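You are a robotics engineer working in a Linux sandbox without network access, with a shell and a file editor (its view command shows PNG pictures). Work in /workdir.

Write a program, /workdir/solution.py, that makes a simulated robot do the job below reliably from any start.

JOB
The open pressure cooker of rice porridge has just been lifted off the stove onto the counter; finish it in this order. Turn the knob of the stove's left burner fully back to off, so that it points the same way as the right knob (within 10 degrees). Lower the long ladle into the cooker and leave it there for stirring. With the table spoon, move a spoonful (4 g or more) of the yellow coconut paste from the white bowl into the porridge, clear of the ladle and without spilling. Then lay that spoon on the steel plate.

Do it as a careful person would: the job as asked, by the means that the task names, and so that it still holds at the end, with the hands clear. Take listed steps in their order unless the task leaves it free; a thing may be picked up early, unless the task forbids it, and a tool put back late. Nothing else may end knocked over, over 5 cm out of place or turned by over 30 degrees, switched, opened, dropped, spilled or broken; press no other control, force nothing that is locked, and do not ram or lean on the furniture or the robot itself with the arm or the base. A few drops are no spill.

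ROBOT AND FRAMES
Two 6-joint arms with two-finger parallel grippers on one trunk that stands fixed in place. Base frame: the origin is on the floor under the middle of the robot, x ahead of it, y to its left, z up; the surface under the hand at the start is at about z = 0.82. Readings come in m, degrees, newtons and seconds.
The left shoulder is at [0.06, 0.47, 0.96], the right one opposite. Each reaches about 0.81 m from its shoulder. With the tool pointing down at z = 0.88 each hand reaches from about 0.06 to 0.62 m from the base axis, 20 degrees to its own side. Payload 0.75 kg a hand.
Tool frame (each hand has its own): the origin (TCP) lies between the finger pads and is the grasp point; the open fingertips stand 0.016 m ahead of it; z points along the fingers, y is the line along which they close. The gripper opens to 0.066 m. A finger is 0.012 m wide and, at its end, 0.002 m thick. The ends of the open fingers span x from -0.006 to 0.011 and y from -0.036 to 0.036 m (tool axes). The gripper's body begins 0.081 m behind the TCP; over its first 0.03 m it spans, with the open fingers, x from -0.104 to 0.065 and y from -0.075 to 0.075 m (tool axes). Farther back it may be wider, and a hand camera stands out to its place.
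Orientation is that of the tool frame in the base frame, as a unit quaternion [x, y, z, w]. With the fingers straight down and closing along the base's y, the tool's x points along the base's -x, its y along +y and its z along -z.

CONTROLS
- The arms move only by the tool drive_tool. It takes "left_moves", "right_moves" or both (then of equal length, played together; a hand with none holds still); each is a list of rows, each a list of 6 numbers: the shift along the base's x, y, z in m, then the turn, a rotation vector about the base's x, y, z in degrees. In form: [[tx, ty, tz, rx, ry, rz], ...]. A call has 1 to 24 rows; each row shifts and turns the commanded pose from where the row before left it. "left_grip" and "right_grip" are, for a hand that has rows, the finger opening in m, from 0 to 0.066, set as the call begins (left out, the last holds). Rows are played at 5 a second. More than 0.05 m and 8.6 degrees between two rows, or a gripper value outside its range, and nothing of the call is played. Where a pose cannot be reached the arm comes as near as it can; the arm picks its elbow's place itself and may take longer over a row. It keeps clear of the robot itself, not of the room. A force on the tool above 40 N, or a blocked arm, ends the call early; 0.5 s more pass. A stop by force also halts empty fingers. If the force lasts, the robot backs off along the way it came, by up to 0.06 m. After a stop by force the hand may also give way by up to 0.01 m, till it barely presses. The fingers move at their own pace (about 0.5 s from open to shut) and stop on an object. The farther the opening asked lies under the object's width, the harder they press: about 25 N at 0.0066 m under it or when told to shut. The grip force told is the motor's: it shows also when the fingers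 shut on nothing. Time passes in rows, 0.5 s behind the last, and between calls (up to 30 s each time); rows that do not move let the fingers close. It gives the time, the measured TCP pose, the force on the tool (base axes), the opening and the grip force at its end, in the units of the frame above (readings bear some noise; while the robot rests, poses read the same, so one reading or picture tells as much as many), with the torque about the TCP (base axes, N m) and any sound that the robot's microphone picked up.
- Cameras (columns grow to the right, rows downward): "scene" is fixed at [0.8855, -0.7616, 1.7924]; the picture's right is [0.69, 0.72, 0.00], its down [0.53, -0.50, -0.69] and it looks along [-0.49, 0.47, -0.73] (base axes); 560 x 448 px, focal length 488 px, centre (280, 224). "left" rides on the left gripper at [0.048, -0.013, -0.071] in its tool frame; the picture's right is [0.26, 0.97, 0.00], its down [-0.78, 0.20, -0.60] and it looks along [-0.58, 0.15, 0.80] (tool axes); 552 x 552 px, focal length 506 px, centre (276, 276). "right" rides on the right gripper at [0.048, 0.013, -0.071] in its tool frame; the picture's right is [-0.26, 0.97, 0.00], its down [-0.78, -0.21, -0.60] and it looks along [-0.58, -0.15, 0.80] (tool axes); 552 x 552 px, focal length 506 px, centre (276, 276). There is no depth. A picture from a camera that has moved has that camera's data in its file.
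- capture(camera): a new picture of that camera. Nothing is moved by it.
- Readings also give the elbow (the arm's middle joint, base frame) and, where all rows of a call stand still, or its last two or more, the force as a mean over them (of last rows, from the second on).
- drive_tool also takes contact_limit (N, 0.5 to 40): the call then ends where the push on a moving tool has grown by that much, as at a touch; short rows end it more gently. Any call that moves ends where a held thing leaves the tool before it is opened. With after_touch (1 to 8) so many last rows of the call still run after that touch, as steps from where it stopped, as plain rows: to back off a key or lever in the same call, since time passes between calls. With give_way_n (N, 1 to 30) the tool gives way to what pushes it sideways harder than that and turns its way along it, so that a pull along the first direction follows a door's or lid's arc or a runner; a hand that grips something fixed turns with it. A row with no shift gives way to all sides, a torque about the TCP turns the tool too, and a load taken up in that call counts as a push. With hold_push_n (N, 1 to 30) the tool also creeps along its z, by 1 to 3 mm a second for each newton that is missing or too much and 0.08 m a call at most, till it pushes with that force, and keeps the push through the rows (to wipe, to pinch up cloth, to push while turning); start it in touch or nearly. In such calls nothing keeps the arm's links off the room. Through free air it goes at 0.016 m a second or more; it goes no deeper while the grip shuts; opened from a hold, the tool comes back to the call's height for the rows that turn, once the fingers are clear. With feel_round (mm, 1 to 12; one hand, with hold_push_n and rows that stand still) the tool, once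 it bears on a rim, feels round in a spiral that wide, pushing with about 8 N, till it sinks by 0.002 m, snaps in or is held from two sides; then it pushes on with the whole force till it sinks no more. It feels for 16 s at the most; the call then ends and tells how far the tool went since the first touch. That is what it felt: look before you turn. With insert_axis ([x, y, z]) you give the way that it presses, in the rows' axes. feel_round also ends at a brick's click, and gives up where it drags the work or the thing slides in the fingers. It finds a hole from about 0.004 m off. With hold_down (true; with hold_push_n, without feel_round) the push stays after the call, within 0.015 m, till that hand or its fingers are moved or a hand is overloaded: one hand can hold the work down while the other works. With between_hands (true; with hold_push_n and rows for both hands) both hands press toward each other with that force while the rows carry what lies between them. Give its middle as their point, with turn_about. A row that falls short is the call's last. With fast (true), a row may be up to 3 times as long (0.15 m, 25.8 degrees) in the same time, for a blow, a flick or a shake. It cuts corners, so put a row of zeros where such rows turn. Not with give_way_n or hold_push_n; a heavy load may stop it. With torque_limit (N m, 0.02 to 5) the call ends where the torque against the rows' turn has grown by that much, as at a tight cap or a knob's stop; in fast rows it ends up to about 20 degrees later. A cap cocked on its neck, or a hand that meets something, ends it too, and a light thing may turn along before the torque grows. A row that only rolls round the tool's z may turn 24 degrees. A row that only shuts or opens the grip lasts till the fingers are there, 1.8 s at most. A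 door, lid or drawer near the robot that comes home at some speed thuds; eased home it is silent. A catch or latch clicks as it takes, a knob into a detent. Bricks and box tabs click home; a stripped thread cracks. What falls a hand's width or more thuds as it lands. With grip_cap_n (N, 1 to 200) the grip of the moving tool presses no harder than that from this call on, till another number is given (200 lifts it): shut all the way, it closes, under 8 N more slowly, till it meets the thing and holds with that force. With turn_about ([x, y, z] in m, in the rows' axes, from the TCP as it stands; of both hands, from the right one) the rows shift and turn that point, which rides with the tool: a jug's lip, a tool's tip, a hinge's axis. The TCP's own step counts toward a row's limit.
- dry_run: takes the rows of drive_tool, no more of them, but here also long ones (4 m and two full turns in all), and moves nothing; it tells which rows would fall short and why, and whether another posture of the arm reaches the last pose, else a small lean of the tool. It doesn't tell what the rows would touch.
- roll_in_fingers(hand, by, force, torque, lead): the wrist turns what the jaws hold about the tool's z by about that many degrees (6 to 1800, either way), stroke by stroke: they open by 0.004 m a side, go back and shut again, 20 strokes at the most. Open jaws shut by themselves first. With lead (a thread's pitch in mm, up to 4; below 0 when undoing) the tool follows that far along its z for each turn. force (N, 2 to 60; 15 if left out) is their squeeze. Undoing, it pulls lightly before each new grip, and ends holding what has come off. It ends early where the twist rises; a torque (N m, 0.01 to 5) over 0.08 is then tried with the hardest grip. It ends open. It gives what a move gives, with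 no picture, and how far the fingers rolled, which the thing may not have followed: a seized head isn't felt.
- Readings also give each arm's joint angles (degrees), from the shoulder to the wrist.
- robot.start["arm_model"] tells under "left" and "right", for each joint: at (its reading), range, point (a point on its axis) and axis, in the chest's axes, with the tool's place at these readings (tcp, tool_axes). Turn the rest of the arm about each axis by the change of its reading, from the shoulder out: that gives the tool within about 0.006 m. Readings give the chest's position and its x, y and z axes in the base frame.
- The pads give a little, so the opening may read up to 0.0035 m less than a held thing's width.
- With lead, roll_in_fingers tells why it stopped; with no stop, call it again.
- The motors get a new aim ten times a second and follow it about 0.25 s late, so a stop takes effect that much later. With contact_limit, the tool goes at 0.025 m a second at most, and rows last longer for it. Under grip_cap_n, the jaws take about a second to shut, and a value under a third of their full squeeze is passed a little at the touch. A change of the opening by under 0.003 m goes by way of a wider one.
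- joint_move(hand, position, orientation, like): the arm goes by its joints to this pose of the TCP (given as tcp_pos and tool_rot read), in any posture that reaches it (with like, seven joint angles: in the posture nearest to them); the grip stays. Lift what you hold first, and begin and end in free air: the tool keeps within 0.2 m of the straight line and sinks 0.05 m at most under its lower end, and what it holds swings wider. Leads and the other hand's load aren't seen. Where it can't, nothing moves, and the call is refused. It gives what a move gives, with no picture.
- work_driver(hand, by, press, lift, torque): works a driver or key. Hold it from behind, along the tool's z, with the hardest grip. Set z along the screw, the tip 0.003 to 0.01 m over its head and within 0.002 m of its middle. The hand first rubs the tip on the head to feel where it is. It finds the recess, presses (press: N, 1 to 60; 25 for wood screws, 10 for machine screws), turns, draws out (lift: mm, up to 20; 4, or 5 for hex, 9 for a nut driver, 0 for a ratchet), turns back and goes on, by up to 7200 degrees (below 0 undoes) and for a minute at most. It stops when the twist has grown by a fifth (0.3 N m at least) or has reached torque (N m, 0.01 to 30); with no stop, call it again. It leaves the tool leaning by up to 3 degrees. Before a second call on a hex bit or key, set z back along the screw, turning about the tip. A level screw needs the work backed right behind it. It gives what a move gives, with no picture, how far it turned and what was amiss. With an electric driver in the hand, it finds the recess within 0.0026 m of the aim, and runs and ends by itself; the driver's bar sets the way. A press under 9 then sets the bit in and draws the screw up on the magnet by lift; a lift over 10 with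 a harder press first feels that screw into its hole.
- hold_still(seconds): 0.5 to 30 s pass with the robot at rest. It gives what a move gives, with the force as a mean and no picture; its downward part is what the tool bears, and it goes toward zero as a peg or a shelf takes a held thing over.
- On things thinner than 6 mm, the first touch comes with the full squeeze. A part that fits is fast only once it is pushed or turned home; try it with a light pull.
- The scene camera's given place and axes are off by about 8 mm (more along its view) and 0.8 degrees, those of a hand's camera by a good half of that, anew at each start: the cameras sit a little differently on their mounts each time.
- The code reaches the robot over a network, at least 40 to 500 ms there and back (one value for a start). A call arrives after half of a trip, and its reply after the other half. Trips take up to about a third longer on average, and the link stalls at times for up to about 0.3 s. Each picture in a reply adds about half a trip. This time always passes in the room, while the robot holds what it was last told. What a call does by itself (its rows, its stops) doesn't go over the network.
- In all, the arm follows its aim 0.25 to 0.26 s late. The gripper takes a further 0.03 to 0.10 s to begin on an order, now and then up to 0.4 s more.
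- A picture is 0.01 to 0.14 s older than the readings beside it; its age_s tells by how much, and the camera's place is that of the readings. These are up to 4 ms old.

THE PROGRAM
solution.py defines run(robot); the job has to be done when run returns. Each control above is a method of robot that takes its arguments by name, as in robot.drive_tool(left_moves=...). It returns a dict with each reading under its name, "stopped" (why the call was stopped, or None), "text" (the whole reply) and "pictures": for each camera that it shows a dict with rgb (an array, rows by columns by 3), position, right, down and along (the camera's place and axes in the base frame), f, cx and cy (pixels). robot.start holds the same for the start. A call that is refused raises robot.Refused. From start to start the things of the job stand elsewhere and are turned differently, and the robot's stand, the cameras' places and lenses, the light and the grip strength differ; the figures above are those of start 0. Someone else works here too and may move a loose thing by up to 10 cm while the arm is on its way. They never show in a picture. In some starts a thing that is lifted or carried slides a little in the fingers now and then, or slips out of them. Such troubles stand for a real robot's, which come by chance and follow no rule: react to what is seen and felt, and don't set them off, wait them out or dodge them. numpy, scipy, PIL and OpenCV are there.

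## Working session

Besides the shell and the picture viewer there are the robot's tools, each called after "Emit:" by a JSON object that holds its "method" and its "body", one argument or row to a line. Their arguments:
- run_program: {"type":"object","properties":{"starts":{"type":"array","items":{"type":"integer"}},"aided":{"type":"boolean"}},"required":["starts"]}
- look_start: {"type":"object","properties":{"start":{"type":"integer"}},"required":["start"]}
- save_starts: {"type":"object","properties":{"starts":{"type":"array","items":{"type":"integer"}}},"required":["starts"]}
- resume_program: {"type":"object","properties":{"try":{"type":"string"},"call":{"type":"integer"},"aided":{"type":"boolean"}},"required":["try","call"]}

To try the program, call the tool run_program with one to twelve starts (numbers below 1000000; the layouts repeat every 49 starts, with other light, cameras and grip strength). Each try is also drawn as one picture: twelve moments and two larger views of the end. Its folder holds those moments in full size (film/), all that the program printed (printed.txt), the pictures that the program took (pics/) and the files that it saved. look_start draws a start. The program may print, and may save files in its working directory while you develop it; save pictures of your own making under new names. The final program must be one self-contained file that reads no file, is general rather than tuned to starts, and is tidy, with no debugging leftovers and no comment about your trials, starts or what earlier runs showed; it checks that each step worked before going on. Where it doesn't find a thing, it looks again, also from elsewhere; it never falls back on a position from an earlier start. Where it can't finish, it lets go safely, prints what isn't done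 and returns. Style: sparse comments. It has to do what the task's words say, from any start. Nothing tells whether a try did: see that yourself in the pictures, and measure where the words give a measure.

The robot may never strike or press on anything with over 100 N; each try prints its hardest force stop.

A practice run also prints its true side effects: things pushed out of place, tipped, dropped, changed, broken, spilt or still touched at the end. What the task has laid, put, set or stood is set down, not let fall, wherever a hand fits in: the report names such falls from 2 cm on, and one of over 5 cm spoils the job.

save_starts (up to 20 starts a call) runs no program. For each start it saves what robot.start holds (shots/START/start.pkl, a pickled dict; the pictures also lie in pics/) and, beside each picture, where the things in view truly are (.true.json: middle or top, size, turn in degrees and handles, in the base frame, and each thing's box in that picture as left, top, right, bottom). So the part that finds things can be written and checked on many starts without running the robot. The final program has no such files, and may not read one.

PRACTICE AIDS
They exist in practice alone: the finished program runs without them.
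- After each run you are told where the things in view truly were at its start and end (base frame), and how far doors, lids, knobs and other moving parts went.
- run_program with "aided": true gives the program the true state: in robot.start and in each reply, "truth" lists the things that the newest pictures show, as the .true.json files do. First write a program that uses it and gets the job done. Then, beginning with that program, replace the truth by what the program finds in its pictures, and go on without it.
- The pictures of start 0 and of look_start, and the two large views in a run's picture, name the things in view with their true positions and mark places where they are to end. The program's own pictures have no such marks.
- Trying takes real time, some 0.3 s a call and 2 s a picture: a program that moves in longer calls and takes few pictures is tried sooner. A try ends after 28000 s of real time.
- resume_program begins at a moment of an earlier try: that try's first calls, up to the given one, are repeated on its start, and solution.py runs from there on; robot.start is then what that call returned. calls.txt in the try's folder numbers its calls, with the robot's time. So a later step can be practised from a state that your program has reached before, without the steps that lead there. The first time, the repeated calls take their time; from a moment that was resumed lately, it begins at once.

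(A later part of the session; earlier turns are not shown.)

```bash
cd /workdir; wc -l src/*.py dev/*.py; cat src/0*.py src/1_kin.py
```

```text
   152 src/1_kin.py
   271 src/2_see.py
    95 src/3_knob.py
   349 src/5_arm.py
   100 src/6_job.py
   136 src/7_pick.py
   131 src/8_steps.py
    28 dev/a1.py
    14 dev/a2.py
    39 dev/a3.py
    23 dev/a4.py
    35 dev/a5.py
    12 dev/a6.py
    15 dev/a7.py
    47 dev/b1.py
    17 dev/b2.py
    44 dev/b3.py
    29 dev/b4.py
    57 dev/dbg.py
    35 dev/e1.py
    24 dev/e2.py
    15 dev/e3.py
    17 dev/e4.py
    15 dev/e5.py
    19 dev/e6.py
    18 dev/e7.py
     5 dev/e8.py
     4 dev/e9.py
    63 dev/kin.py
    12 dev/lay.py
    36 dev/load.py
    50 dev/mock.py
    13 dev/mont.py
    16 dev/t1.py
    49 dev/t10.py
    10 dev/t11.py
     8 dev/t12.py
    13 dev/t13.py
    11 dev/t14.py
    13 dev/t15.py
    17 dev/t16.py
    12 dev/t17.py
     8 dev/t18.py
    16 dev/t2.py
    21 dev/t3.py
     9 dev/t4.py
     7 dev/t5.py
    11 dev/t6.py
    12 dev/t7.py
     8 dev/t8.py
    20 dev/t9.py
    19 dev/tab.py
    31 dev/vis0.py
    12 dev/x1.py
    23 dev/x2.py
    16 dev/x3.py
    23 dev/x4.py
    29 dev/x5.py
    66 dev/xarm.py
    34 dev/xlib.py
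  2434 total
"""Turn the left burner off, put the ladle in the cooker, add a spoonful of paste, lay the spoon on the plate."""
import itertools

import cv2
import numpy as np
from scipy.ndimage import map_coordinates
from scipy.spatial.transform import Rotation

COUNTER = 0.82
UP = np.array([0.0, 0.0, 1.0])
MM, DEG = 1e-3, np.pi / 180
OPEN = 0.066


class Trouble(Exception):
    """A step cannot be finished."""


class Slipped(Trouble):
    """A utensil has left the fingers."""


# ---------------------------------------------------------------- geometry

def rx(a):
    c, s = np.cos(a), np.sin(a)
    return np.array([[1, 0, 0], [0, c, -s], [0, s, c]])


def ry(a):
    c, s = np.cos(a), np.sin(a)
    return np.array([[c, 0, s], [0, 1, 0], [-s, 0, c]])


def rz(a):
    c, s = np.cos(a), np.sin(a)
    return np.array([[c, -s, 0], [s, c, 0], [0, 0, 1]])


def turn(w):
    return Rotation.from_rotvec(w).as_matrix()


def rotvec(R):
    return Rotation.from_matrix(R).as_rotvec()


def norm(v):
    return np.linalg.norm(v, axis=-1)


class Pose:
    def __init__(self, p=(0, 0, 0), R=np.eye(3)):
        self.p, self.R = np.array(p, float), R

    def __matmul__(self, other):
        if isinstance(other, Pose):
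            return Pose(self.p + self.R @ other.p, self.R @ other.R)
        return self.p + np.asarray(other) @ self.R.T

    def __add__(self, shift):
        return Pose(self.p + shift, self.R)

    @property
    def inverse(self):
        return Pose(-self.R.T @ self.p, self.R.T)

    @property
    def heading(self):
        return bearing(self.R[:, 0])

    def nudged(self, x):
        return Pose(self.p + x[:3], turn(x[3:]) @ self.R)

    def to(self, other):
        return np.r_[other.p - self.p, rotvec(other.R @ self.R.T)]


def lying(p, heading, dip=0.0, roll=0.0):
    """Pose of a thing whose x runs along the heading, dipped below level and rolled about itself."""
    return Pose(p, rz(heading * DEG) @ ry(dip * DEG) @ rx(roll * DEG))


def bearing(v):
    return np.arctan2(v[1], v[0]) / DEG


def toward(heading):
    return rz(heading * DEG)[:, 0]


def pointing(heading, dip, roll=0.0):
    """Tool axes with the fingers along the heading, dipped below level, and the camera underneath."""
    return rz(heading * DEG) @ ry((90 + dip) * DEG) @ rz(roll * DEG)


# ---------------------------------------------------------------- arm kinematics

UPPER, UPPER_SKEW, FORE, HAND = 0.3059, 11.23 * DEG, 0.30, 0.1998
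LIMITS = np.array([[-170, 170], [-100, 69.5], [25, 160], [-170, 170], [6, 123], [-173, 173]]) * DEG
SHOULDER = {'left': np.array([0.06, 0.47, 0.96]), 'right': np.array([0.06, -0.47, 0.96])}
SIGN = {'left': np.array([-1, 1, 1, -1, 1, -1]), 'right': np.ones(6)}
MOUNT = {'left': Pose([0.048, -0.0127, -0.071], turn(np.array([-31.19, -23.97, 72.45]) * DEG)),
         'right': Pose([0.048, 0.0127, -0.071], turn(np.array([-25.67, -33.40, 100.81]) * DEG))}
TIP = np.array([0.003, 0.0, 0.016])


def chain(side, q):
    """Tool pose, and a point on each joint's axis and that axis."""
    waist = rz(q[0])
    elbow = SHOULDER[side] + waist @ ry(q[1] + UPPER_SKEW)[:, 2] * UPPER
    fore = waist @ ry(q[1] + q[2]) @ rz(q[3])
    wrist = elbow + fore[:, 2] * FORE
    R = fore @ ry(q[4]) @ rz(q[5])
    points = np.array([SHOULDER[side], SHOULDER[side], elbow, wrist, wrist, wrist])
    axes = np.array([UP, waist[:, 1], waist[:, 1], fore[:, 2], fore[:, 1], R[:, 2]])
    return Pose(wrist + R[:, 2] * HAND, R), points, axes


def forward(side, q):
    return chain(side, q)[0]


def solve_joints(side, tool):
    """Joint angles for a tool pose, or None where it is out of range."""
    w = tool.p - tool.R[:, 2] * HAND - SHOULDER[side]
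    c = (w @ w - UPPER ** 2 - FORE ** 2) / (2 * UPPER * FORE)
    if abs(c) > 1:
        return None
    bend = np.arccos(c)
    waist = np.arctan2(w[1], w[0])
    shoulder = np.arccos(w[2] / norm(w)) - np.arctan2(FORE * np.sin(bend), UPPER + FORE * c) - UPPER_SKEW
    M = (rz(waist) @ ry(shoulder + bend + UPPER_SKEW)).T @ tool.R
    q = np.array([waist, shoulder, bend + UPPER_SKEW, np.arctan2(M[1, 2], M[0, 2]),
                  np.arccos(np.clip(M[2, 2], -1, 1)), np.arctan2(M[2, 1], -M[2, 0])])
    return q if (q > LIMITS[:, 0]).all() and (q < LIMITS[:, 1]).all() else None


def shoulder_load(side, q):
    tool, points, _ = chain(side, q)
    out = (np.array([points[2], points[3], tool.p]) - SHOULDER[side]) @ [np.cos(q[0]), np.sin(q[0]), 0]
    return out @ [8.3, 8.8, 4.4]


def trailing(side, q, sliding):
    """How far the soft joints stay behind their command, by gravity and by friction."""
    load = shoulder_load(side, q)
    sag = np.array([0, -0.17 * load, -0.4, 0, -0.25, 0])
    friction = np.array([0.14, 0.28 + 0.105 * abs(load), 0.52, 0.06, 0.15, 0.06])
    return (sag + friction * sliding) * DEG

cat: 'src/0*.py': No such file or directory
```

```bash
cd /workdir; cat src/2_see.py
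```

```text
# ---------------------------------------------------------------- outlines

class Shape:
    """An outline that runs anticlockwise seen from above. Polarity 1: brighter inside, -1: darker, 0: either.

    With a wall angle (degrees from level), only that part of a rim counts whose outer wall is hidden.
    On a shiny thing the outermost edge counts rather than the strongest."""

    def __init__(self, lines, spacing, polarity=0, wall=None, shiny=False):
        points, tangents = [], []
        for line in lines:
            line = np.asarray(line, float)
            run = np.r_[0, np.cumsum(norm(np.diff(line, axis=0)))]
            at = np.arange(spacing / 2, run[-1], spacing)
            part = np.searchsorted(run, at) - 1
            along = (line[part + 1] - line[part]) / np.diff(run)[part, None]
            points.append(line[part] + along * (at - run[part])[:, None])
            tangents.append(along)
        self.points, self.tangents, self.polarity, self.shiny = np.vstack(points), np.vstack(tangents), polarity, shiny
        self.outward = np.cross(self.tangents, UP)
        self.wall = None if wall is None else self.outward * np.sin(wall * DEG) - UP * np.cos(wall * DEG)


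def ring(radius, start=0, end=360):
    a = np.linspace(start, end, 181) * DEG
    return np.c_[np.cos(a), np.sin(a), 0 * a] * radius


def both_sides(profile):
    return np.vstack([profile[::-1], profile[1:] * [1, -1, 1]])


def finger_edges(gap):
    edge = np.array([[14.2, 18.6, -20], [8, 0, 16], [-2.3, -0.2, 15.4], [-20.4, 5, -35]]) * MM + [0, gap / 2, 0]
    return [edge, edge * [1, -1, 1]]


RIM_RADIUS = {'bowl': 0.066, 'plate': 0.104, 'cooker': 0.09}
HEIGHT = {'bowl': 0.879, 'plate': 0.84, 'cooker': 0.96, 'knob': 0.873}
# A utensil's frame lies on the counter under its middle, x toward its bowl. Profiles give x, half width and height.
PROFILE = {'ladle': np.array([(-159, 0, 2.5), (-156, 8.5, 2.5), (-150, 14, 2.5), (-140, 15.5, 2.5), (-100, 14.6, 2.5),
                              (-60, 14, 4.5), (-20, 12.8, 10.5), (30, 11.5, 19), (75, 10.7, 27), (90, 11.4, 29.5)]) * MM,
           'spoon': np.array([(-94.5, 0, 3), (-93, 3.2, 3), (-89, 6.3, 2.7), (-70, 6.1, 2.7), (-45, 5.4, 6),
                              (-15, 4.1, 11.2), (15, 3.1, 16.4), (27, 3.1, 17.5), (33, 4.1, 16.5), (38, 9.6, 15.2),
                              (47, 16.5, 14.2), (54, 19, 13.8), (62, 19.7, 13.6), (75, 17.4, 13.7), (86, 12, 13.8),
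                              (92, 7, 14), (94.5, 0, 14)]) * MM}
NECK = {'ladle': 0.09, 'spoon': 0.033}
CUP, CUP_RADIUS, SCOOP = np.array([0.124, 0, 0.036]), 0.0345, np.array([0.062, 0, 0.0136])
SHAPES = {'ladle': Shape([both_sides(PROFILE['ladle']), lying(CUP, 0, -10) @ ring(CUP_RADIUS, -155, 155)], 0.004, 1),
          'spoon': Shape([both_sides(PROFILE['spoon'])], 0.002, 1, shiny=True),
          'bowl': Shape([ring(RIM_RADIUS['bowl'])], 0.003, 1, wall=66),
          'plate': Shape([ring(RIM_RADIUS['plate'])], 0.005, 1, wall=50),
          'cooker': Shape([ring(RIM_RADIUS['cooker'])], 0.004, -1)}


# ---------------------------------------------------------------- pictures

class View:
    def __init__(self, picture, pose=None):
        self.rgb = np.asarray(picture['rgb'], np.float32)
        axes = np.array([picture['right'], picture['down'], picture['along']], float).T
        self.pose = pose or Pose(picture['position'], Rotation.from_matrix(axes).as_matrix())
        self.f, self.centre = picture['f'], np.array([picture['cx'], picture['cy']]) - 0.5
        self.grey = cv2.GaussianBlur(self.rgb.mean(2), (0, 0), 1.0)
        self.free = np.zeros(self.grey.shape, np.float32)
        self.free[3:-3, 3:-3] = 1

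    def project(self, points):
        c = (np.asarray(points) - self.pose.p) @ self.pose.R
        return c[..., :2] / np.maximum(c[..., 2:], 1e-3) * self.f + self.centre

    def on_plane(self, uv, point, normal=UP):
        uv = (np.asarray(uv, float) - self.centre) / self.f
        ray = np.concatenate([uv, np.ones(uv.shape[:-1] + (1,))], -1) @ self.pose.R.T
        return self.pose.p + ray * ((point - self.pose.p) @ normal / (ray @ normal))[..., None]

    def sample(self, image, uv):
        return map_coordinates(image, [uv[..., 1], uv[..., 0]], order=1, mode='nearest')

    def colours(self, points):
        """Colours at those of the points that are in sight."""
        uv = self.project(points)
        uv = np.rint(uv[self.sample(self.free, uv) > 0.99]).astype(int)
        return self.rgb[uv[:, 1], uv[:, 0]]

    def hide(self, corners, margin=4):
        covered = cv2.fillPoly(np.zeros(self.grey.shape, np.uint8), [np.int32(np.clip(corners, -9999, 9999))], 1)
        self.free = self.free * (1 - cv2.dilate(covered, np.ones((2 * margin + 1,) * 2, np.uint8)))

    def hide_fingers(self, tool, gap):
        for edge in finger_edges(gap):
            a, b, c, d = self.project(tool @ edge)
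            far = [b + (a - b) / norm(a - b) * 900, c + (d - c) / norm(d - c) * 900]
            self.hide([far[0], b, c, far[1], far[0] + far[1] - b])

    def trace(self, shape, pose):
        """The outline's pixels, their outward normals, and which of them are in sight."""
        points = pose @ shape.points
        uv = self.project(points)
        along = self.project(points + shape.tangents @ pose.R.T * 1e-4) - uv
        normal = np.c_[-along[:, 1], along[:, 0]] / np.maximum(norm(along), 1e-9)[:, None]
        seen = self.sample(self.free, uv) > 0.99
        if shape.wall is not None:
            seen &= ((self.pose.p - points) * (shape.wall @ pose.R.T)).sum(1) < 0.05 * norm(self.pose.p - points)
        return uv, normal, seen

    def edges(self, uv, normal, reach, shape):
        """Offset and relative strength of the best edge across each outline pixel."""
        steps = np.arange(-reach - 1, reach + 1.01, 0.25)
        across = uv[:, None] + normal[:, None] * steps[:, None]
        side = np.c_[-normal[:, 1], normal[:, 0]][:, None] * 1.5
        value = sum(self.sample(self.grey, across + k * side) for k in (-1, 0, 1)) / 3
        drop = (value[:, :-8] - value[:, 8:]) * (self.sample(self.free, across[:, 4:-4]) > 0.99)
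        drop = drop * shape.polarity if shape.polarity else np.abs(drop)
        strength, out = drop / (value[:, 4:-4] + 30), steps[4:-4] / reach
        if shape.shiny:
            peak = (drop >= np.roll(drop, 1, 1)) & (drop >= np.roll(drop, -1, 1))
            drop = np.tanh(strength / 0.25) * peak * (1 + 0.2 * out)
        best = (drop * (1 - 0.4 * out ** 2)).argmax(1)
        return steps[4:-4][best], strength[np.arange(len(uv)), best]

    def flatten(self, image, origin, cell, size):
        """The picture laid onto a plane: columns along the origin's x, rows along its y."""
        camera = self.pose.inverse @ origin
        lens = np.array([[self.f, 0, self.centre[0]], [0, self.f, self.centre[1]], [0, 0, 1]])
        warp = lens @ np.c_[camera.R[:, :2] * cell, camera.p]
        return cv2.warpPerspective(image, warp, tuple(size), flags=cv2.INTER_LINEAR | cv2.WARP_INVERSE_MAP)


def spread(shift, tilt, spin=None):
    """Standard deviations of a pose from mm and degrees."""
    return np.r_[np.broadcast_to(shift, 3) * MM, np.array([tilt, tilt, tilt if spin is None else spin]) * DEG]


def align(view, points, targets, normals, pose, guess, doubt, noise=0.7):
    """Robust fit of a pose to pixel targets, held near a guess. Gives the pose, its information and the misses."""
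    prior = np.linalg.inv(doubt) if doubt.ndim == 2 else np.diag(doubt ** -2.0)
    for softness in (3, 2, 1.2, 1):
        world = pose @ points
        c = view.pose.inverse @ world
        miss = ((targets - view.project(world)) * normals).sum(1)
        push = np.c_[normals, -(normals * c[:, :2]).sum(1) / c[:, 2]] * view.f / c[:, 2:] @ view.pose.R.T
        J = np.c_[push, np.cross(world - pose.p, push)]
        weight = min(1, 25 / max(len(points), 1)) / (noise ** 2 + (miss / softness) ** 2)
        information = J.T @ (J * weight[:, None])
        pose = pose.nudged(np.linalg.solve(information + prior, J.T @ (weight * miss) + prior @ pose.to(guess)))
    return pose, information, miss


def fit(view, shape, guess, doubt, reaches=(12, 7, 4, 2.5), faint=0.12):
    """Pull an outline onto the picture's edges. The pose carries its information, support and visible share."""
    pose, information = guess, np.zeros((6, 6))
    for reach in reaches:
        uv, normal, seen = view.trace(shape, pose)
        offset, strength = view.edges(uv, normal, reach, shape)
        use = seen & (strength > faint)
        targets = uv + normal * offset[:, None]
        pose, information, miss = align(view, shape.points[use], targets[use], normal[use], pose, guess, doubt,
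                                        max(0.7, reach / 4))
    use[use] = np.abs(miss) < 1.5 * reaches[-1] / 2.5
    pose.information, pose.seen, pose.agree = information, seen, use
    pose.share, pose.support = seen.mean(), use.sum() / max(seen.sum(), 1)
    return pose


def search(view, shape, height, headings=(0,), count=4, cell=0.002, least=0.3):
    """The most promising places for an outline lying level at this height."""
    lift = 0.8 * shape.points[:, 2].max()
    grid = np.stack(np.meshgrid(np.arange(0.12, 0.63, 0.02), np.arange(-0.9, 0.9, 0.02), height + lift), -1).reshape(-1, 3)
    grid = grid[view.sample(view.free, view.project(grid)) > 0.5]
    if not len(grid):
        return []
    corner = grid.min(0) - [0.06, 0.06, 0]
    size = np.ceil((grid.max(0) + 0.06 - corner)[:2] / cell).astype(int)
    origin = Pose(corner - [cell / 4, cell / 4, 0])
    flat = cv2.GaussianBlur(view.flatten(np.log(view.grey + 30), origin, cell / 2, size * 2), (0, 0), 0.8)
    free = cv2.erode(view.flatten(view.free, origin, cell / 2, size * 2), np.ones((7, 7), np.uint8)) > 0.99
    gradient = (cv2.Sobel(flat, -1, 1, 0) + 1j * cv2.Sobel(flat, -1, 0, 1)) * free / 8
    field = gradient ** 2 / (np.abs(gradient) ** 2 + (25 * cell) ** 2)
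    layers = [cv2.GaussianBlur(cv2.resize(np.float32(part), tuple(size), interpolation=cv2.INTER_AREA), (0, 0), 1.2)
              for part in (field.real, field.imag, free)]
    sight = grid.mean(0) - view.pose.p
    best, best_heading = np.full(size[::-1], -1.0), np.zeros(size[::-1])
    for heading in headings:
        points, outward = shape.points @ rz(heading * DEG).T, shape.outward @ rz(heading * DEG).T
        cells = np.rint((points - (points[:, 2:] - lift) * sight / sight[2])[:, :2] / cell).astype(int)
        low = np.minimum(cells.min(0), 0)
        wanted = (outward[:, 0] + 1j * outward[:, 1]) ** 2
        sums = []
        for layer, values in zip(layers, (wanted.real, wanted.imag, 1)):
            kernel = np.zeros((np.maximum(cells.max(0), 0) - low + 1)[::-1], np.float32)
            np.add.at(kernel, tuple((cells - low).T[::-1]), values / len(cells))
            sums.append(cv2.filter2D(layer, -1, kernel, anchor=tuple(-low), borderType=cv2.BORDER_CONSTANT))
        score = (sums[0] + sums[1]) / np.sqrt(np.maximum(sums[2], least))
        best_heading[score > best] = heading
        best = np.maximum(best, score)
    found = []
    for _ in range(count):
        row, column = np.unravel_index(best.argmax(), best.shape)
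        found.append(lying(corner + [column * cell, row * cell, -lift], best_heading[row, column]))
        cv2.circle(best, (int(column), int(row)), int(0.015 / cell), -1, -1)
    return found


def find_mount(picture, side, gap):
    """The hand camera's true place on the tool, from where it sees the fingers."""
    nominal = MOUNT[side]
    view = View(picture, nominal)
    shape = Shape([edge - nominal.p for edge in finger_edges(gap)], 0.0012)
    level = cv2.GaussianBlur(np.log(view.rgb + 20), (0, 0), 1.3)
    field = ((cv2.Sobel(level, -1, 1, 0) + 1j * cv2.Sobel(level, -1, 0, 1)) ** 2).sum(2) / 64
    field /= np.abs(field) + 0.02 * np.sqrt(np.abs(field)) + 1e-9
    field = np.pad(cv2.GaussianBlur(np.dstack([field.real, field.imag]), (0, 0), 2.0), ((1, 1), (1, 1), (0, 0)))
    normal = view.trace(shape, Pose(nominal.p))[1] @ [1, 1j]
    wanted = np.c_[(normal ** 2).real, (normal ** 2).imag][::2]
    steps = np.arange(-16, 16.1, 1) * MM
    shifts = np.stack(np.meshgrid(steps, steps, steps[::2]), -1).reshape(-1, 3) + nominal.p
    uv = np.clip(np.rint(view.project(shape.points[::2] + shifts[:, None])).astype(int) + 1, 0, len(field) - 1)
    inside = ((uv > 0) & (uv < len(field) - 1)).all(-1).sum(1)
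    score = (field[uv[..., 1], uv[..., 0]] * wanted).sum((1, 2)) / np.sqrt(inside + 1)
    found = []
    for _ in range(8):
        shift = shifts[score.argmax()]
        score[norm(shifts - shift) < 0.003] = -1
        found.append(fit(view, shape, Pose(shift), spread(3, 0.3), (8, 5, 3, 2.5), faint=0.025))
    fingers = max(found, key=lambda pose: pose.support)
    mount = Pose(nominal.p) @ fingers.inverse @ nominal
    mount.support = fingers.support
    return mount


def is_yellow(rgb):
    r, g, b = np.moveaxis(rgb, -1, 0)
    return (np.minimum(r, g) - b > 0.16 * g + 8) & (g > 0.72 * r) & (g > 70)


def looks_like(view, name, pose):
    inside = view.colours(pose @ np.vstack([ring(RIM_RADIUS[name] * k) for k in (0.2, 0.45, 0.7)]))
    if len(inside) < 40:
        return False
    r, g, b = np.median(inside, 0)
    if name == 'bowl':
        return is_yellow(inside).mean() > 0.15
    return r > 1.12 * g and r > 1.15 * b if name == 'cooker' else g > 60 and b > 0.7 * r


def find_rim(view, name, doubt):
    found = [fit(view, SHAPES[name], guess, doubt) for guess in search(view, SHAPES[name], HEIGHT[name], cell=0.004)]
    found = [pose for pose in found
             if pose.support > 0.6 and pose.share > 0.3 and pose.p[0] < 0.66 and looks_like(view, name, pose)]
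    return max(found, key=lambda pose: pose.support * np.sqrt(pose.share), default=None)




def soundness(name, pose, whole=True):
    """The support of the worst part of a utensil's outline: its bowl or a side of its handle."""
    x, y = SHAPES[name].points[:, :2].T
    parts = x > NECK[name], (x < NECK[name]) & (y > 0), (x < NECK[name]) & (y < 0)
    if not whole:
        parts = [part & pose.seen for part in parts if (part & pose.seen).sum() > 7]
    return min((pose.agree[part].sum() / max(pose.seen[part].sum(), 0.4 * part.sum()) for part in parts), default=0)


def best_fit(view, name, guesses, doubt, whole=True):
    found = []
    for guess in guesses:
        reach = max(0.004 * view.f / norm(guess @ [0.03, 0, 0] - view.pose.p), 5)
        found.append(fit(view, SHAPES[name], guess, doubt, (reach, 0.6 * reach, max(0.3 * reach, 3), 2.5)))
    best = max(found, key=lambda pose: soundness(name, pose, whole) + pose.support, default=None)
    return best if best and soundness(name, best, whole) > (0.5 if whole else 0.35) and best.support > (0.62 if whole else 0.5) else None
```

```bash
cd /workdir; cat src/5_arm.py
```

```text
# ---------------------------------------------------------------- clearance

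def hand_points(side, gap):
    """Points on the gripper, in the tool frame, each with a radius."""
    grid = itertools.product
    rail = [(x, y, z, 0) for x, y, z in grid((-33, 30), range(-76, 77, 19), (-78, -100))]
    camera = [(65, MOUNT[side].p[1] / MM + y, z, 0) for y, z in grid((-12, 12), (-70, -93))]
    housing = [(x, y, z, 0) for x, y, z in grid((-115, -75), (-25, 25), (-95, -135))]
    fingers = [(x, y * (gap / MM / 2 + 28), -50, 0) for x, y in grid((-30, 28), (-1, 1))]
    wrist = [(0, 0, z, 32) for z in range(-120, -201, -20)]
    return np.array(rail + camera + housing + fingers + wrist) * MM


def balls(name, pose):
    """Spheres that stand for a utensil at a pose."""
    along, _, height = PROFILE[name].T
    x = np.linspace(along[0], along[-1], 14)
    points, radii = np.c_[x, 0 * x, np.interp(x, along, height)], np.full(14, 0.003)
    if name == 'ladle':
        points, radii = np.vstack([points, CUP]), np.r_[radii, CUP_RADIUS]
    return np.c_[pose @ points, radii]


def ease(q):
    """Degrees by which a posture stays off the joints' ends and off a straight elbow or wrist."""
    if q is None:
        return -90
    return min(*((q - LIMITS[:, 0]) / DEG - [0, 0, 15, 0, 4, 0]), *((LIMITS[:, 1] - q) / DEG))


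def beyond(sideways, above):
    return np.where((sideways > 0) & (above > 0), np.hypot(sideways, above), np.maximum(sideways, above))


def room_left(points, places):
    """Distance of each point from the robot's base and from the things at these places."""
    xy, z = points[:, :2], points[:, 2]
    gaps = [beyond(xy[:, 0] - 0.17, z - 0.835)]
    gaps += [beyond(norm(xy - shoulder[:2]) - 0.065, z - 0.99) for shoulder in SHOULDER.values()]
    for name, place in places.items():
        if name == 'knob':
            gaps += [beyond(place[0] - xy[:, 0], z - 0.905), beyond(place[0] + 0.03 - xy[:, 0], z - 0.94)]
        elif name == 'cooker':
            out = norm(xy - place[:2])
            gaps += [beyond(out - 0.095, z - 0.962), beyond(out - 0.108, np.abs(z - 0.954) - 0.008)]
            along = np.clip(place[1] - xy[:, 1], -0.105, 0.225)
            width = 0.022 + 0.2 * np.abs(along)
            gaps.append(beyond(norm(xy - place[:2] + along[:, None] * [0, 1]) - width, np.abs(z - 0.94) - 0.025))
        elif name in RIM_RADIUS:
            gaps.append(beyond(norm(xy - place[:2]) - RIM_RADIUS[name], z - HEIGHT[name]))
    return np.min(gaps, 0)


# ---------------------------------------------------------------- one arm with its camera

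LANDMARKS = list(HEIGHT)


class Arm:
    """Poses here are true ones: the readings are put right by a Kalman filter fed with sightings of landmarks."""

    def __init__(self, robot, side):
        self.robot, self.side = robot, side
        # Joint offsets, shoulder flex per N m, camera turn about the fingertips, then x and y of each landmark.
        self.state = np.zeros(10 + 2 * len(LANDMARKS))
        self.doubt = np.diag(np.r_[np.array([0.6, 0.7, 0.7, 1.6, 1.6, 3.5, 0.08, 0.35, 0.35, 0.35]) * DEG,
                                   np.ones(2 * len(LANDMARKS))] ** 2)
        self.sliding, self.trust = np.zeros(6), 0.8
        self.places, self.obstacles, self.held, self.in_hand = {}, np.zeros((0, 4)), None, None
        self.read(robot.start)
        self.command = self.holding()
        self.mount = find_mount(robot.start['pictures'][side], side, self.gap)

    def read(self, reply):
        self.reading = np.delete(reply[self.side + '_joint angles'], 2) * DEG * SIGN[self.side]
        self.gap = reply[self.side + '_finger_gap']

    def error(self, q):
        return self.state[:6] + np.eye(6)[1] * self.state[6] * (shoulder_load(self.side, q) - 5)

    @property
    def joints(self):
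        return self.reading + self.error(self.reading)

    @property
    def tool(self):
        return forward(self.side, self.joints)

    # ---- seeing

    def aim_view(self, view):
        view.pose = self.tool @ Pose(TIP, turn(self.state[7:10])) @ Pose(-TIP) @ self.mount
        return view

    def look(self, picture=None):
        view = self.aim_view(View(picture or self.robot.capture(camera=self.side)['pictures'][self.side]))
        view.hide_fingers(self.tool, self.gap)
        return view

    def look_past(self):
        """A view without the utensil in hand."""
        view = self.look()
        if self.held:
            points = self.tool @ self.in_hand @ SHAPES[self.held].points
            view.hide(cv2.convexHull(np.int32(view.project(points[(view.pose.inverse @ points)[:, 2] > 0.01])))[:, 0], 8)
        return view

    def effect(self, point):
        """How the pose of a thing seen at this point follows the filter's state."""
        tool, points, axes = chain(self.side, self.joints)
        points = np.vstack([points, points[1], [tool @ TIP] * 3])
        axes = np.vstack([axes, axes[1] * (shoulder_load(self.side, self.reading) - 5), tool.R.T])
        return np.pad(np.hstack([np.cross(axes, point - points), axes]).T, ((0, 0), (0, 2 * len(LANDMARKS))))

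    def sighting_doubt(self, point):
        H = self.effect(point)
        return H @ self.doubt @ H.T + np.diag(spread([25, 25, 4], 0.7) ** 2)

    def learn(self, name, pose):
        k = slice(10 + 2 * LANDMARKS.index(name), 12 + 2 * LANDMARKS.index(name))
        H = self.effect(pose.p)
        play = H[:, :6] * np.array([0.1, 0.15, 0.15, 0.3, 0.3, 0.3]) * DEG
        noise = (np.linalg.inv(pose.information + np.diag(spread(300, 60) ** -2)) + play @ play.T
                 + np.diag(spread(1.2, 0.3) ** 2))
        H[:2, k] = -np.eye(2)
        for moved in (False, True):
            if moved or name not in self.places:
                self.assume(name, pose.p, 0.1)
            miss = pose.to(Pose(np.r_[self.state[k], HEIGHT[name]]))
            weight = np.linalg.inv(H @ self.doubt @ H.T + noise)
            if miss @ weight @ miss < 22:
                gain = self.doubt @ H.T @ weight
                self.state += gain @ miss
                self.doubt -= gain @ H @ self.doubt
                break
        for i, other in enumerate(LANDMARKS):
            if other in self.places:
                self.places[other] = np.r_[self.state[10 + 2 * i:12 + 2 * i], HEIGHT[other]]

    def assume(self, name, place, doubt):
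        k = slice(10 + 2 * LANDMARKS.index(name), 12 + 2 * LANDMARKS.index(name))
        self.state[k], self.doubt[k], self.doubt[:, k] = place[:2], 0, 0
        self.doubt[k, k] = np.eye(2) * doubt ** 2
        self.places[name] = np.r_[place[:2], HEIGHT[name]]

    def survey(self, view, *names):
        """Find landmarks in a fresh view and learn from them; gives those found, as they lie before the hand."""
        found = {}
        for name in names:
            doubt = self.sighting_doubt(self.places.get(name, view.pose @ [0, 0, 0.4]))
            if name == 'knob':
                pose = find_dial(view, doubt, self.places.get(name))
            else:
                pose = find_rim(view, name, doubt)
            if pose:
                found[name] = pose, view.pose.inverse @ pose
                self.learn(name, pose)
                self.aim_view(view)
        for pose, seen in found.values():
            pose.p, pose.R = view.pose @ seen.p, view.pose.R @ seen.R
        return {name: pose for name, (pose, _) in found.items()}

    # ---- planning

    def body(self, q, gap):
        tool, points, _ = chain(self.side, q)
        hand = hand_points(self.side, gap)
        if self.held:
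            hand = np.vstack([hand, balls(self.held, self.in_hand)])
        fore = np.c_[np.linspace(points[2], points[3], 7), np.full(7, 0.035)]
        return np.vstack([np.c_[tool @ hand[:, :3], hand[:, 3]], fore])

    def clearance(self, q, gap=OPEN, tips=True, but=None):
        """Least distance of the arm and its load from the room and the other arm; fingertips may be on the counter."""
        if q is None:
            return -1.0
        gap = self.gap if self.held else gap
        body = self.body(q, gap)
        above = (body[:, 2] - body[:, 3]).min() - COUNTER
        if tips:
            ends = forward(self.side, q) @ [TIP + [0, gap / 2, 0], TIP - [0, gap / 2, 0]]
            body = np.vstack([body, np.c_[ends, [0.005] * 2]])
        room = room_left(body[:, :3], {name: place for name, place in self.places.items() if name != but})
        apart = norm(body[:, None, :3] - self.obstacles[:, :3]) - self.obstacles[:, 3]
        return min(above, (np.minimum(room, apart.min(1, initial=1)) - body[:, 3]).min())

    def rate(self, way, **options):
        """Merit of a run of tool poses: 0 where it is well clear and easy on the joints, -inf where it will not do."""
        path = [self.solve(tool) for tool in way]
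        easy = min(map(ease, path))
        clear = min(self.clearance(q, **options) for q in path) / MM if easy > 0 else 0
        return min(clear - 14, 0) + min(easy - 7, 0) if clear > 4 else -np.inf

    def best_way(self, ways, **options):
        """Of (liking, tool poses), the best that can be followed, with its merit."""
        best = (-np.inf, None)
        for liking, way in sorted(ways, key=lambda entry: -entry[0]):
            merit = liking + self.rate(way, **options) if liking > best[0] else -np.inf
            if merit > best[0] and self.lines(way[1:], begin=way[0]):
                best = merit, way
        return best

    def mind(self, other, extra=np.zeros((0, 4))):
        """Take the other arm, where it stands now, and further spheres as obstacles."""
        self.obstacles = np.vstack([other.body(other.joints, OPEN)[::2] + [0, 0, 0, 0.025], extra,
                                    np.r_[other.tool.p, 0.05]])

    def solve(self, tool):
        return solve_joints(self.side, tool)

    def with_tips_at(self, q, point):
        """The posture with the same wrist angles that has the fingertips at this point."""
        q = q.copy()
        for _ in range(10):
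            tool, points, axes = chain(self.side, q)
            step = np.linalg.solve(np.cross(axes[:3], tool @ TIP - points[:3]).T, point - tool @ TIP)
            q[:3] += step / max(1, norm(step) / 0.3)
        return np.clip(q, *LIMITS.T)

    def lines(self, waypoints, step=0.04, begin=None):
        """Joint angles along straight lines through the waypoints, or None."""
        path, here = [], begin or self.tool
        for there in waypoints:
            x = here.to(there)
            count = int(max(norm(x[:3]) / step, norm(x[3:]) / min(7 * DEG, step * 6))) + 1
            path += [self.solve(here.nudged(x * (i + 1) / count)) for i in range(count)]
            here = there
        if any(q is None for q in path) or np.abs(np.diff(path, axis=0)).max(initial=0) > 0.7:
            return None
        return path

    def sweep(self, a, b):
        """Joint angles evenly between two postures, a row apart."""
        poses = [forward(self.side, q) for q in np.linspace(a, b, 9)]
        steps = np.array([one.to(two) for one, two in zip(poses, poses[1:])])
        rows = np.maximum(norm(steps[:, :3]) / 0.046, norm(steps[:, 3:]) / (8 * DEG))
        rows = np.r_[0, np.cumsum(np.maximum(rows, np.abs(b - a).max() / (8 * 18 * DEG)) + 1e-6)]
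        shares = np.interp(np.linspace(0, rows[-1], int(rows[-1]) + 2)[1:], rows, np.linspace(0, 1, 9))
        return [a + (b - a) * share for share in shares]

    def route(self, goal):
        """A path to the goal that keeps as clear as its ends do, by way of higher poses if need be."""
        ends = [self.joints, self.solve(goal)]
        if ends[1] is None:
            return None
        needed = [min(0.025, self.clearance(q) - 0.003) for q in ends]
        for rise, fall in sorted(itertools.product((0, 0.05, 0.1, 0.17, 0.25), repeat=2), key=sum):
            vias = [self.raised(self.tool, rise), self.raised(goal, fall)]
            if any(q is None for q in vias):
                continue
            legs = [self.sweep(ends[0], vias[0]) if rise else [], self.sweep(vias[0] if rise else ends[0], vias[1]),
                    self.sweep(vias[1], ends[1]) if fall else []]
            path = legs[0] + legs[1] + legs[2]
            if all(self.clearance(q) > min(needed[0] + 0.006 * i, needed[1] + 0.006 * (len(path) - 1 - i), 0.025)
                   and forward(self.side, q).p[2] > min(self.tool.p[2], goal.p[2], 0.95) - 0.01
                   for i, q in enumerate(path)):
                return path
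        return None

    def raised(self, tool, rise):
        inward = (SHOULDER[self.side] - tool.p) * [1, 1, 0]
        postures = (self.solve(tool + UP * rise + inward / norm(inward) * rise * k) for k in (0, 0.3, 0.7))
        return next((q for q in postures if q is not None), self.joints if not rise else None)

    # ---- moving

    def holding(self):
        """The command that would hold the arm where it reads."""
        return forward(self.side, self.reading + trailing(self.side, self.reading, self.sliding))

    def play(self, path, grip=None, rest=0, free=True, **options):
        """Drive through joint angles, leading the command by what the joints trail. Gives the reason for a stop."""
        q, rows = self.reading, []
        for true in path:
            wanted = true - self.error(true)
            self.sliding = np.clip(self.sliding + (wanted - q) / (0.15 * DEG), -1, 1)
            q, before = wanted, self.command
            self.command = forward(self.side, q + trailing(self.side, q, self.sliding))
            row = before.to(self.command) / [1, 1, 1, DEG, DEG, DEG]
            parts = int(max(norm(row[:3]) / 0.0495, norm(row[3:]) / 8.5)) + 1
            rows += [(row / parts).tolist()] * parts
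        rows += [[0.0] * 6] * rest
        if grip is not None:
            options[self.side + '_grip'] = grip
        for i in range(0, len(rows), 24):
            self.reply = self.robot.drive_tool(**{self.side + '_moves': rows[i:i + 24]}, **options)
            self.read(self.reply)
            stop = self.reply['stopped'] or next((key for key in self.reply if 'out of reach' in key), None)
            if stop:
                self.sliding, self.trust = np.zeros(6), 0.8
                self.command = self.holding()
            if self.held and grip is None and self.gap < 0.003:
                name, self.held = self.held, None
                raise Slipped(f'the {name} has slipped from the fingers')
            if stop:
                return stop
        if free and len(path):
            self.command = self.command.nudged(self.trust * self.command.to(self.holding()))
            self.trust = max(0.3, self.trust * 0.65)
        return None

    def move(self, *waypoints, step=0.04, **options):
        path = self.lines(waypoints, step)
        if path is None:
            raise Trouble(f'the {self.side} arm cannot follow a path')
        return self.play(path, **options)

    def settle(self, goal, within=0.002):
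        for _ in range(3):
            if norm(self.tool @ TIP - goal @ TIP) > within:
                self.command = self.command.nudged(0.5 * self.command.to(self.holding()))
                self.move(goal)

    def travel(self, goal, **options):
        for _ in range(3):
            path = self.route(goal)
            if path is None:
                break
            self.play(path, **options)
            if norm(self.tool.p - goal.p) < 0.025 and norm(self.tool.to(goal)[3:]) < 6 * DEG:
                return
        raise Trouble(f'the {self.side} arm finds no clear way')

    def watch(self, spot, distance, dip, heading=None):
        """Take a view of a spot from about this distance and direction."""
        heading = bearing(spot - SHOULDER[self.side]) if heading is None else heading
        changes = itertools.product((0, 15, -15, 35, -35), (0, -10, 10, -20, -30), (0, 0.06, 0.12, 0.2))
        for swing, tip, back in sorted(changes, key=lambda c: abs(c[0]) / 20 + abs(c[1]) / 10 + c[2] / 0.06):
            sight = lying((0, 0, 0), heading + swing, dip + tip).R[:, 0]
            R = pointing(heading + swing, dip + tip + 36)
            R = turn(np.cross(R @ self.mount.R[:, 2], sight)) @ R
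            goal = Pose(spot - sight * (distance + back) - R @ self.mount.p, R)
            q = self.solve(goal)
            if self.clearance(q) > 0.035 and ease(q) > 3 and self.route(goal):
                self.travel(goal, grip=None if self.held else OPEN)
                return self.look_past()
        return None

    def touch(self, goal, force=7):
        """Go slowly down through the goal till something is met."""
        for _ in range(3):
            self.move(goal + UP * -0.008, step=0.004, contact_limit=force, free=False)
            if self.tool.p[2] < goal.p[2] + 0.004:
                break

    def set_grip(self, gap):
        self.play([], grip=gap, rest=3)
```

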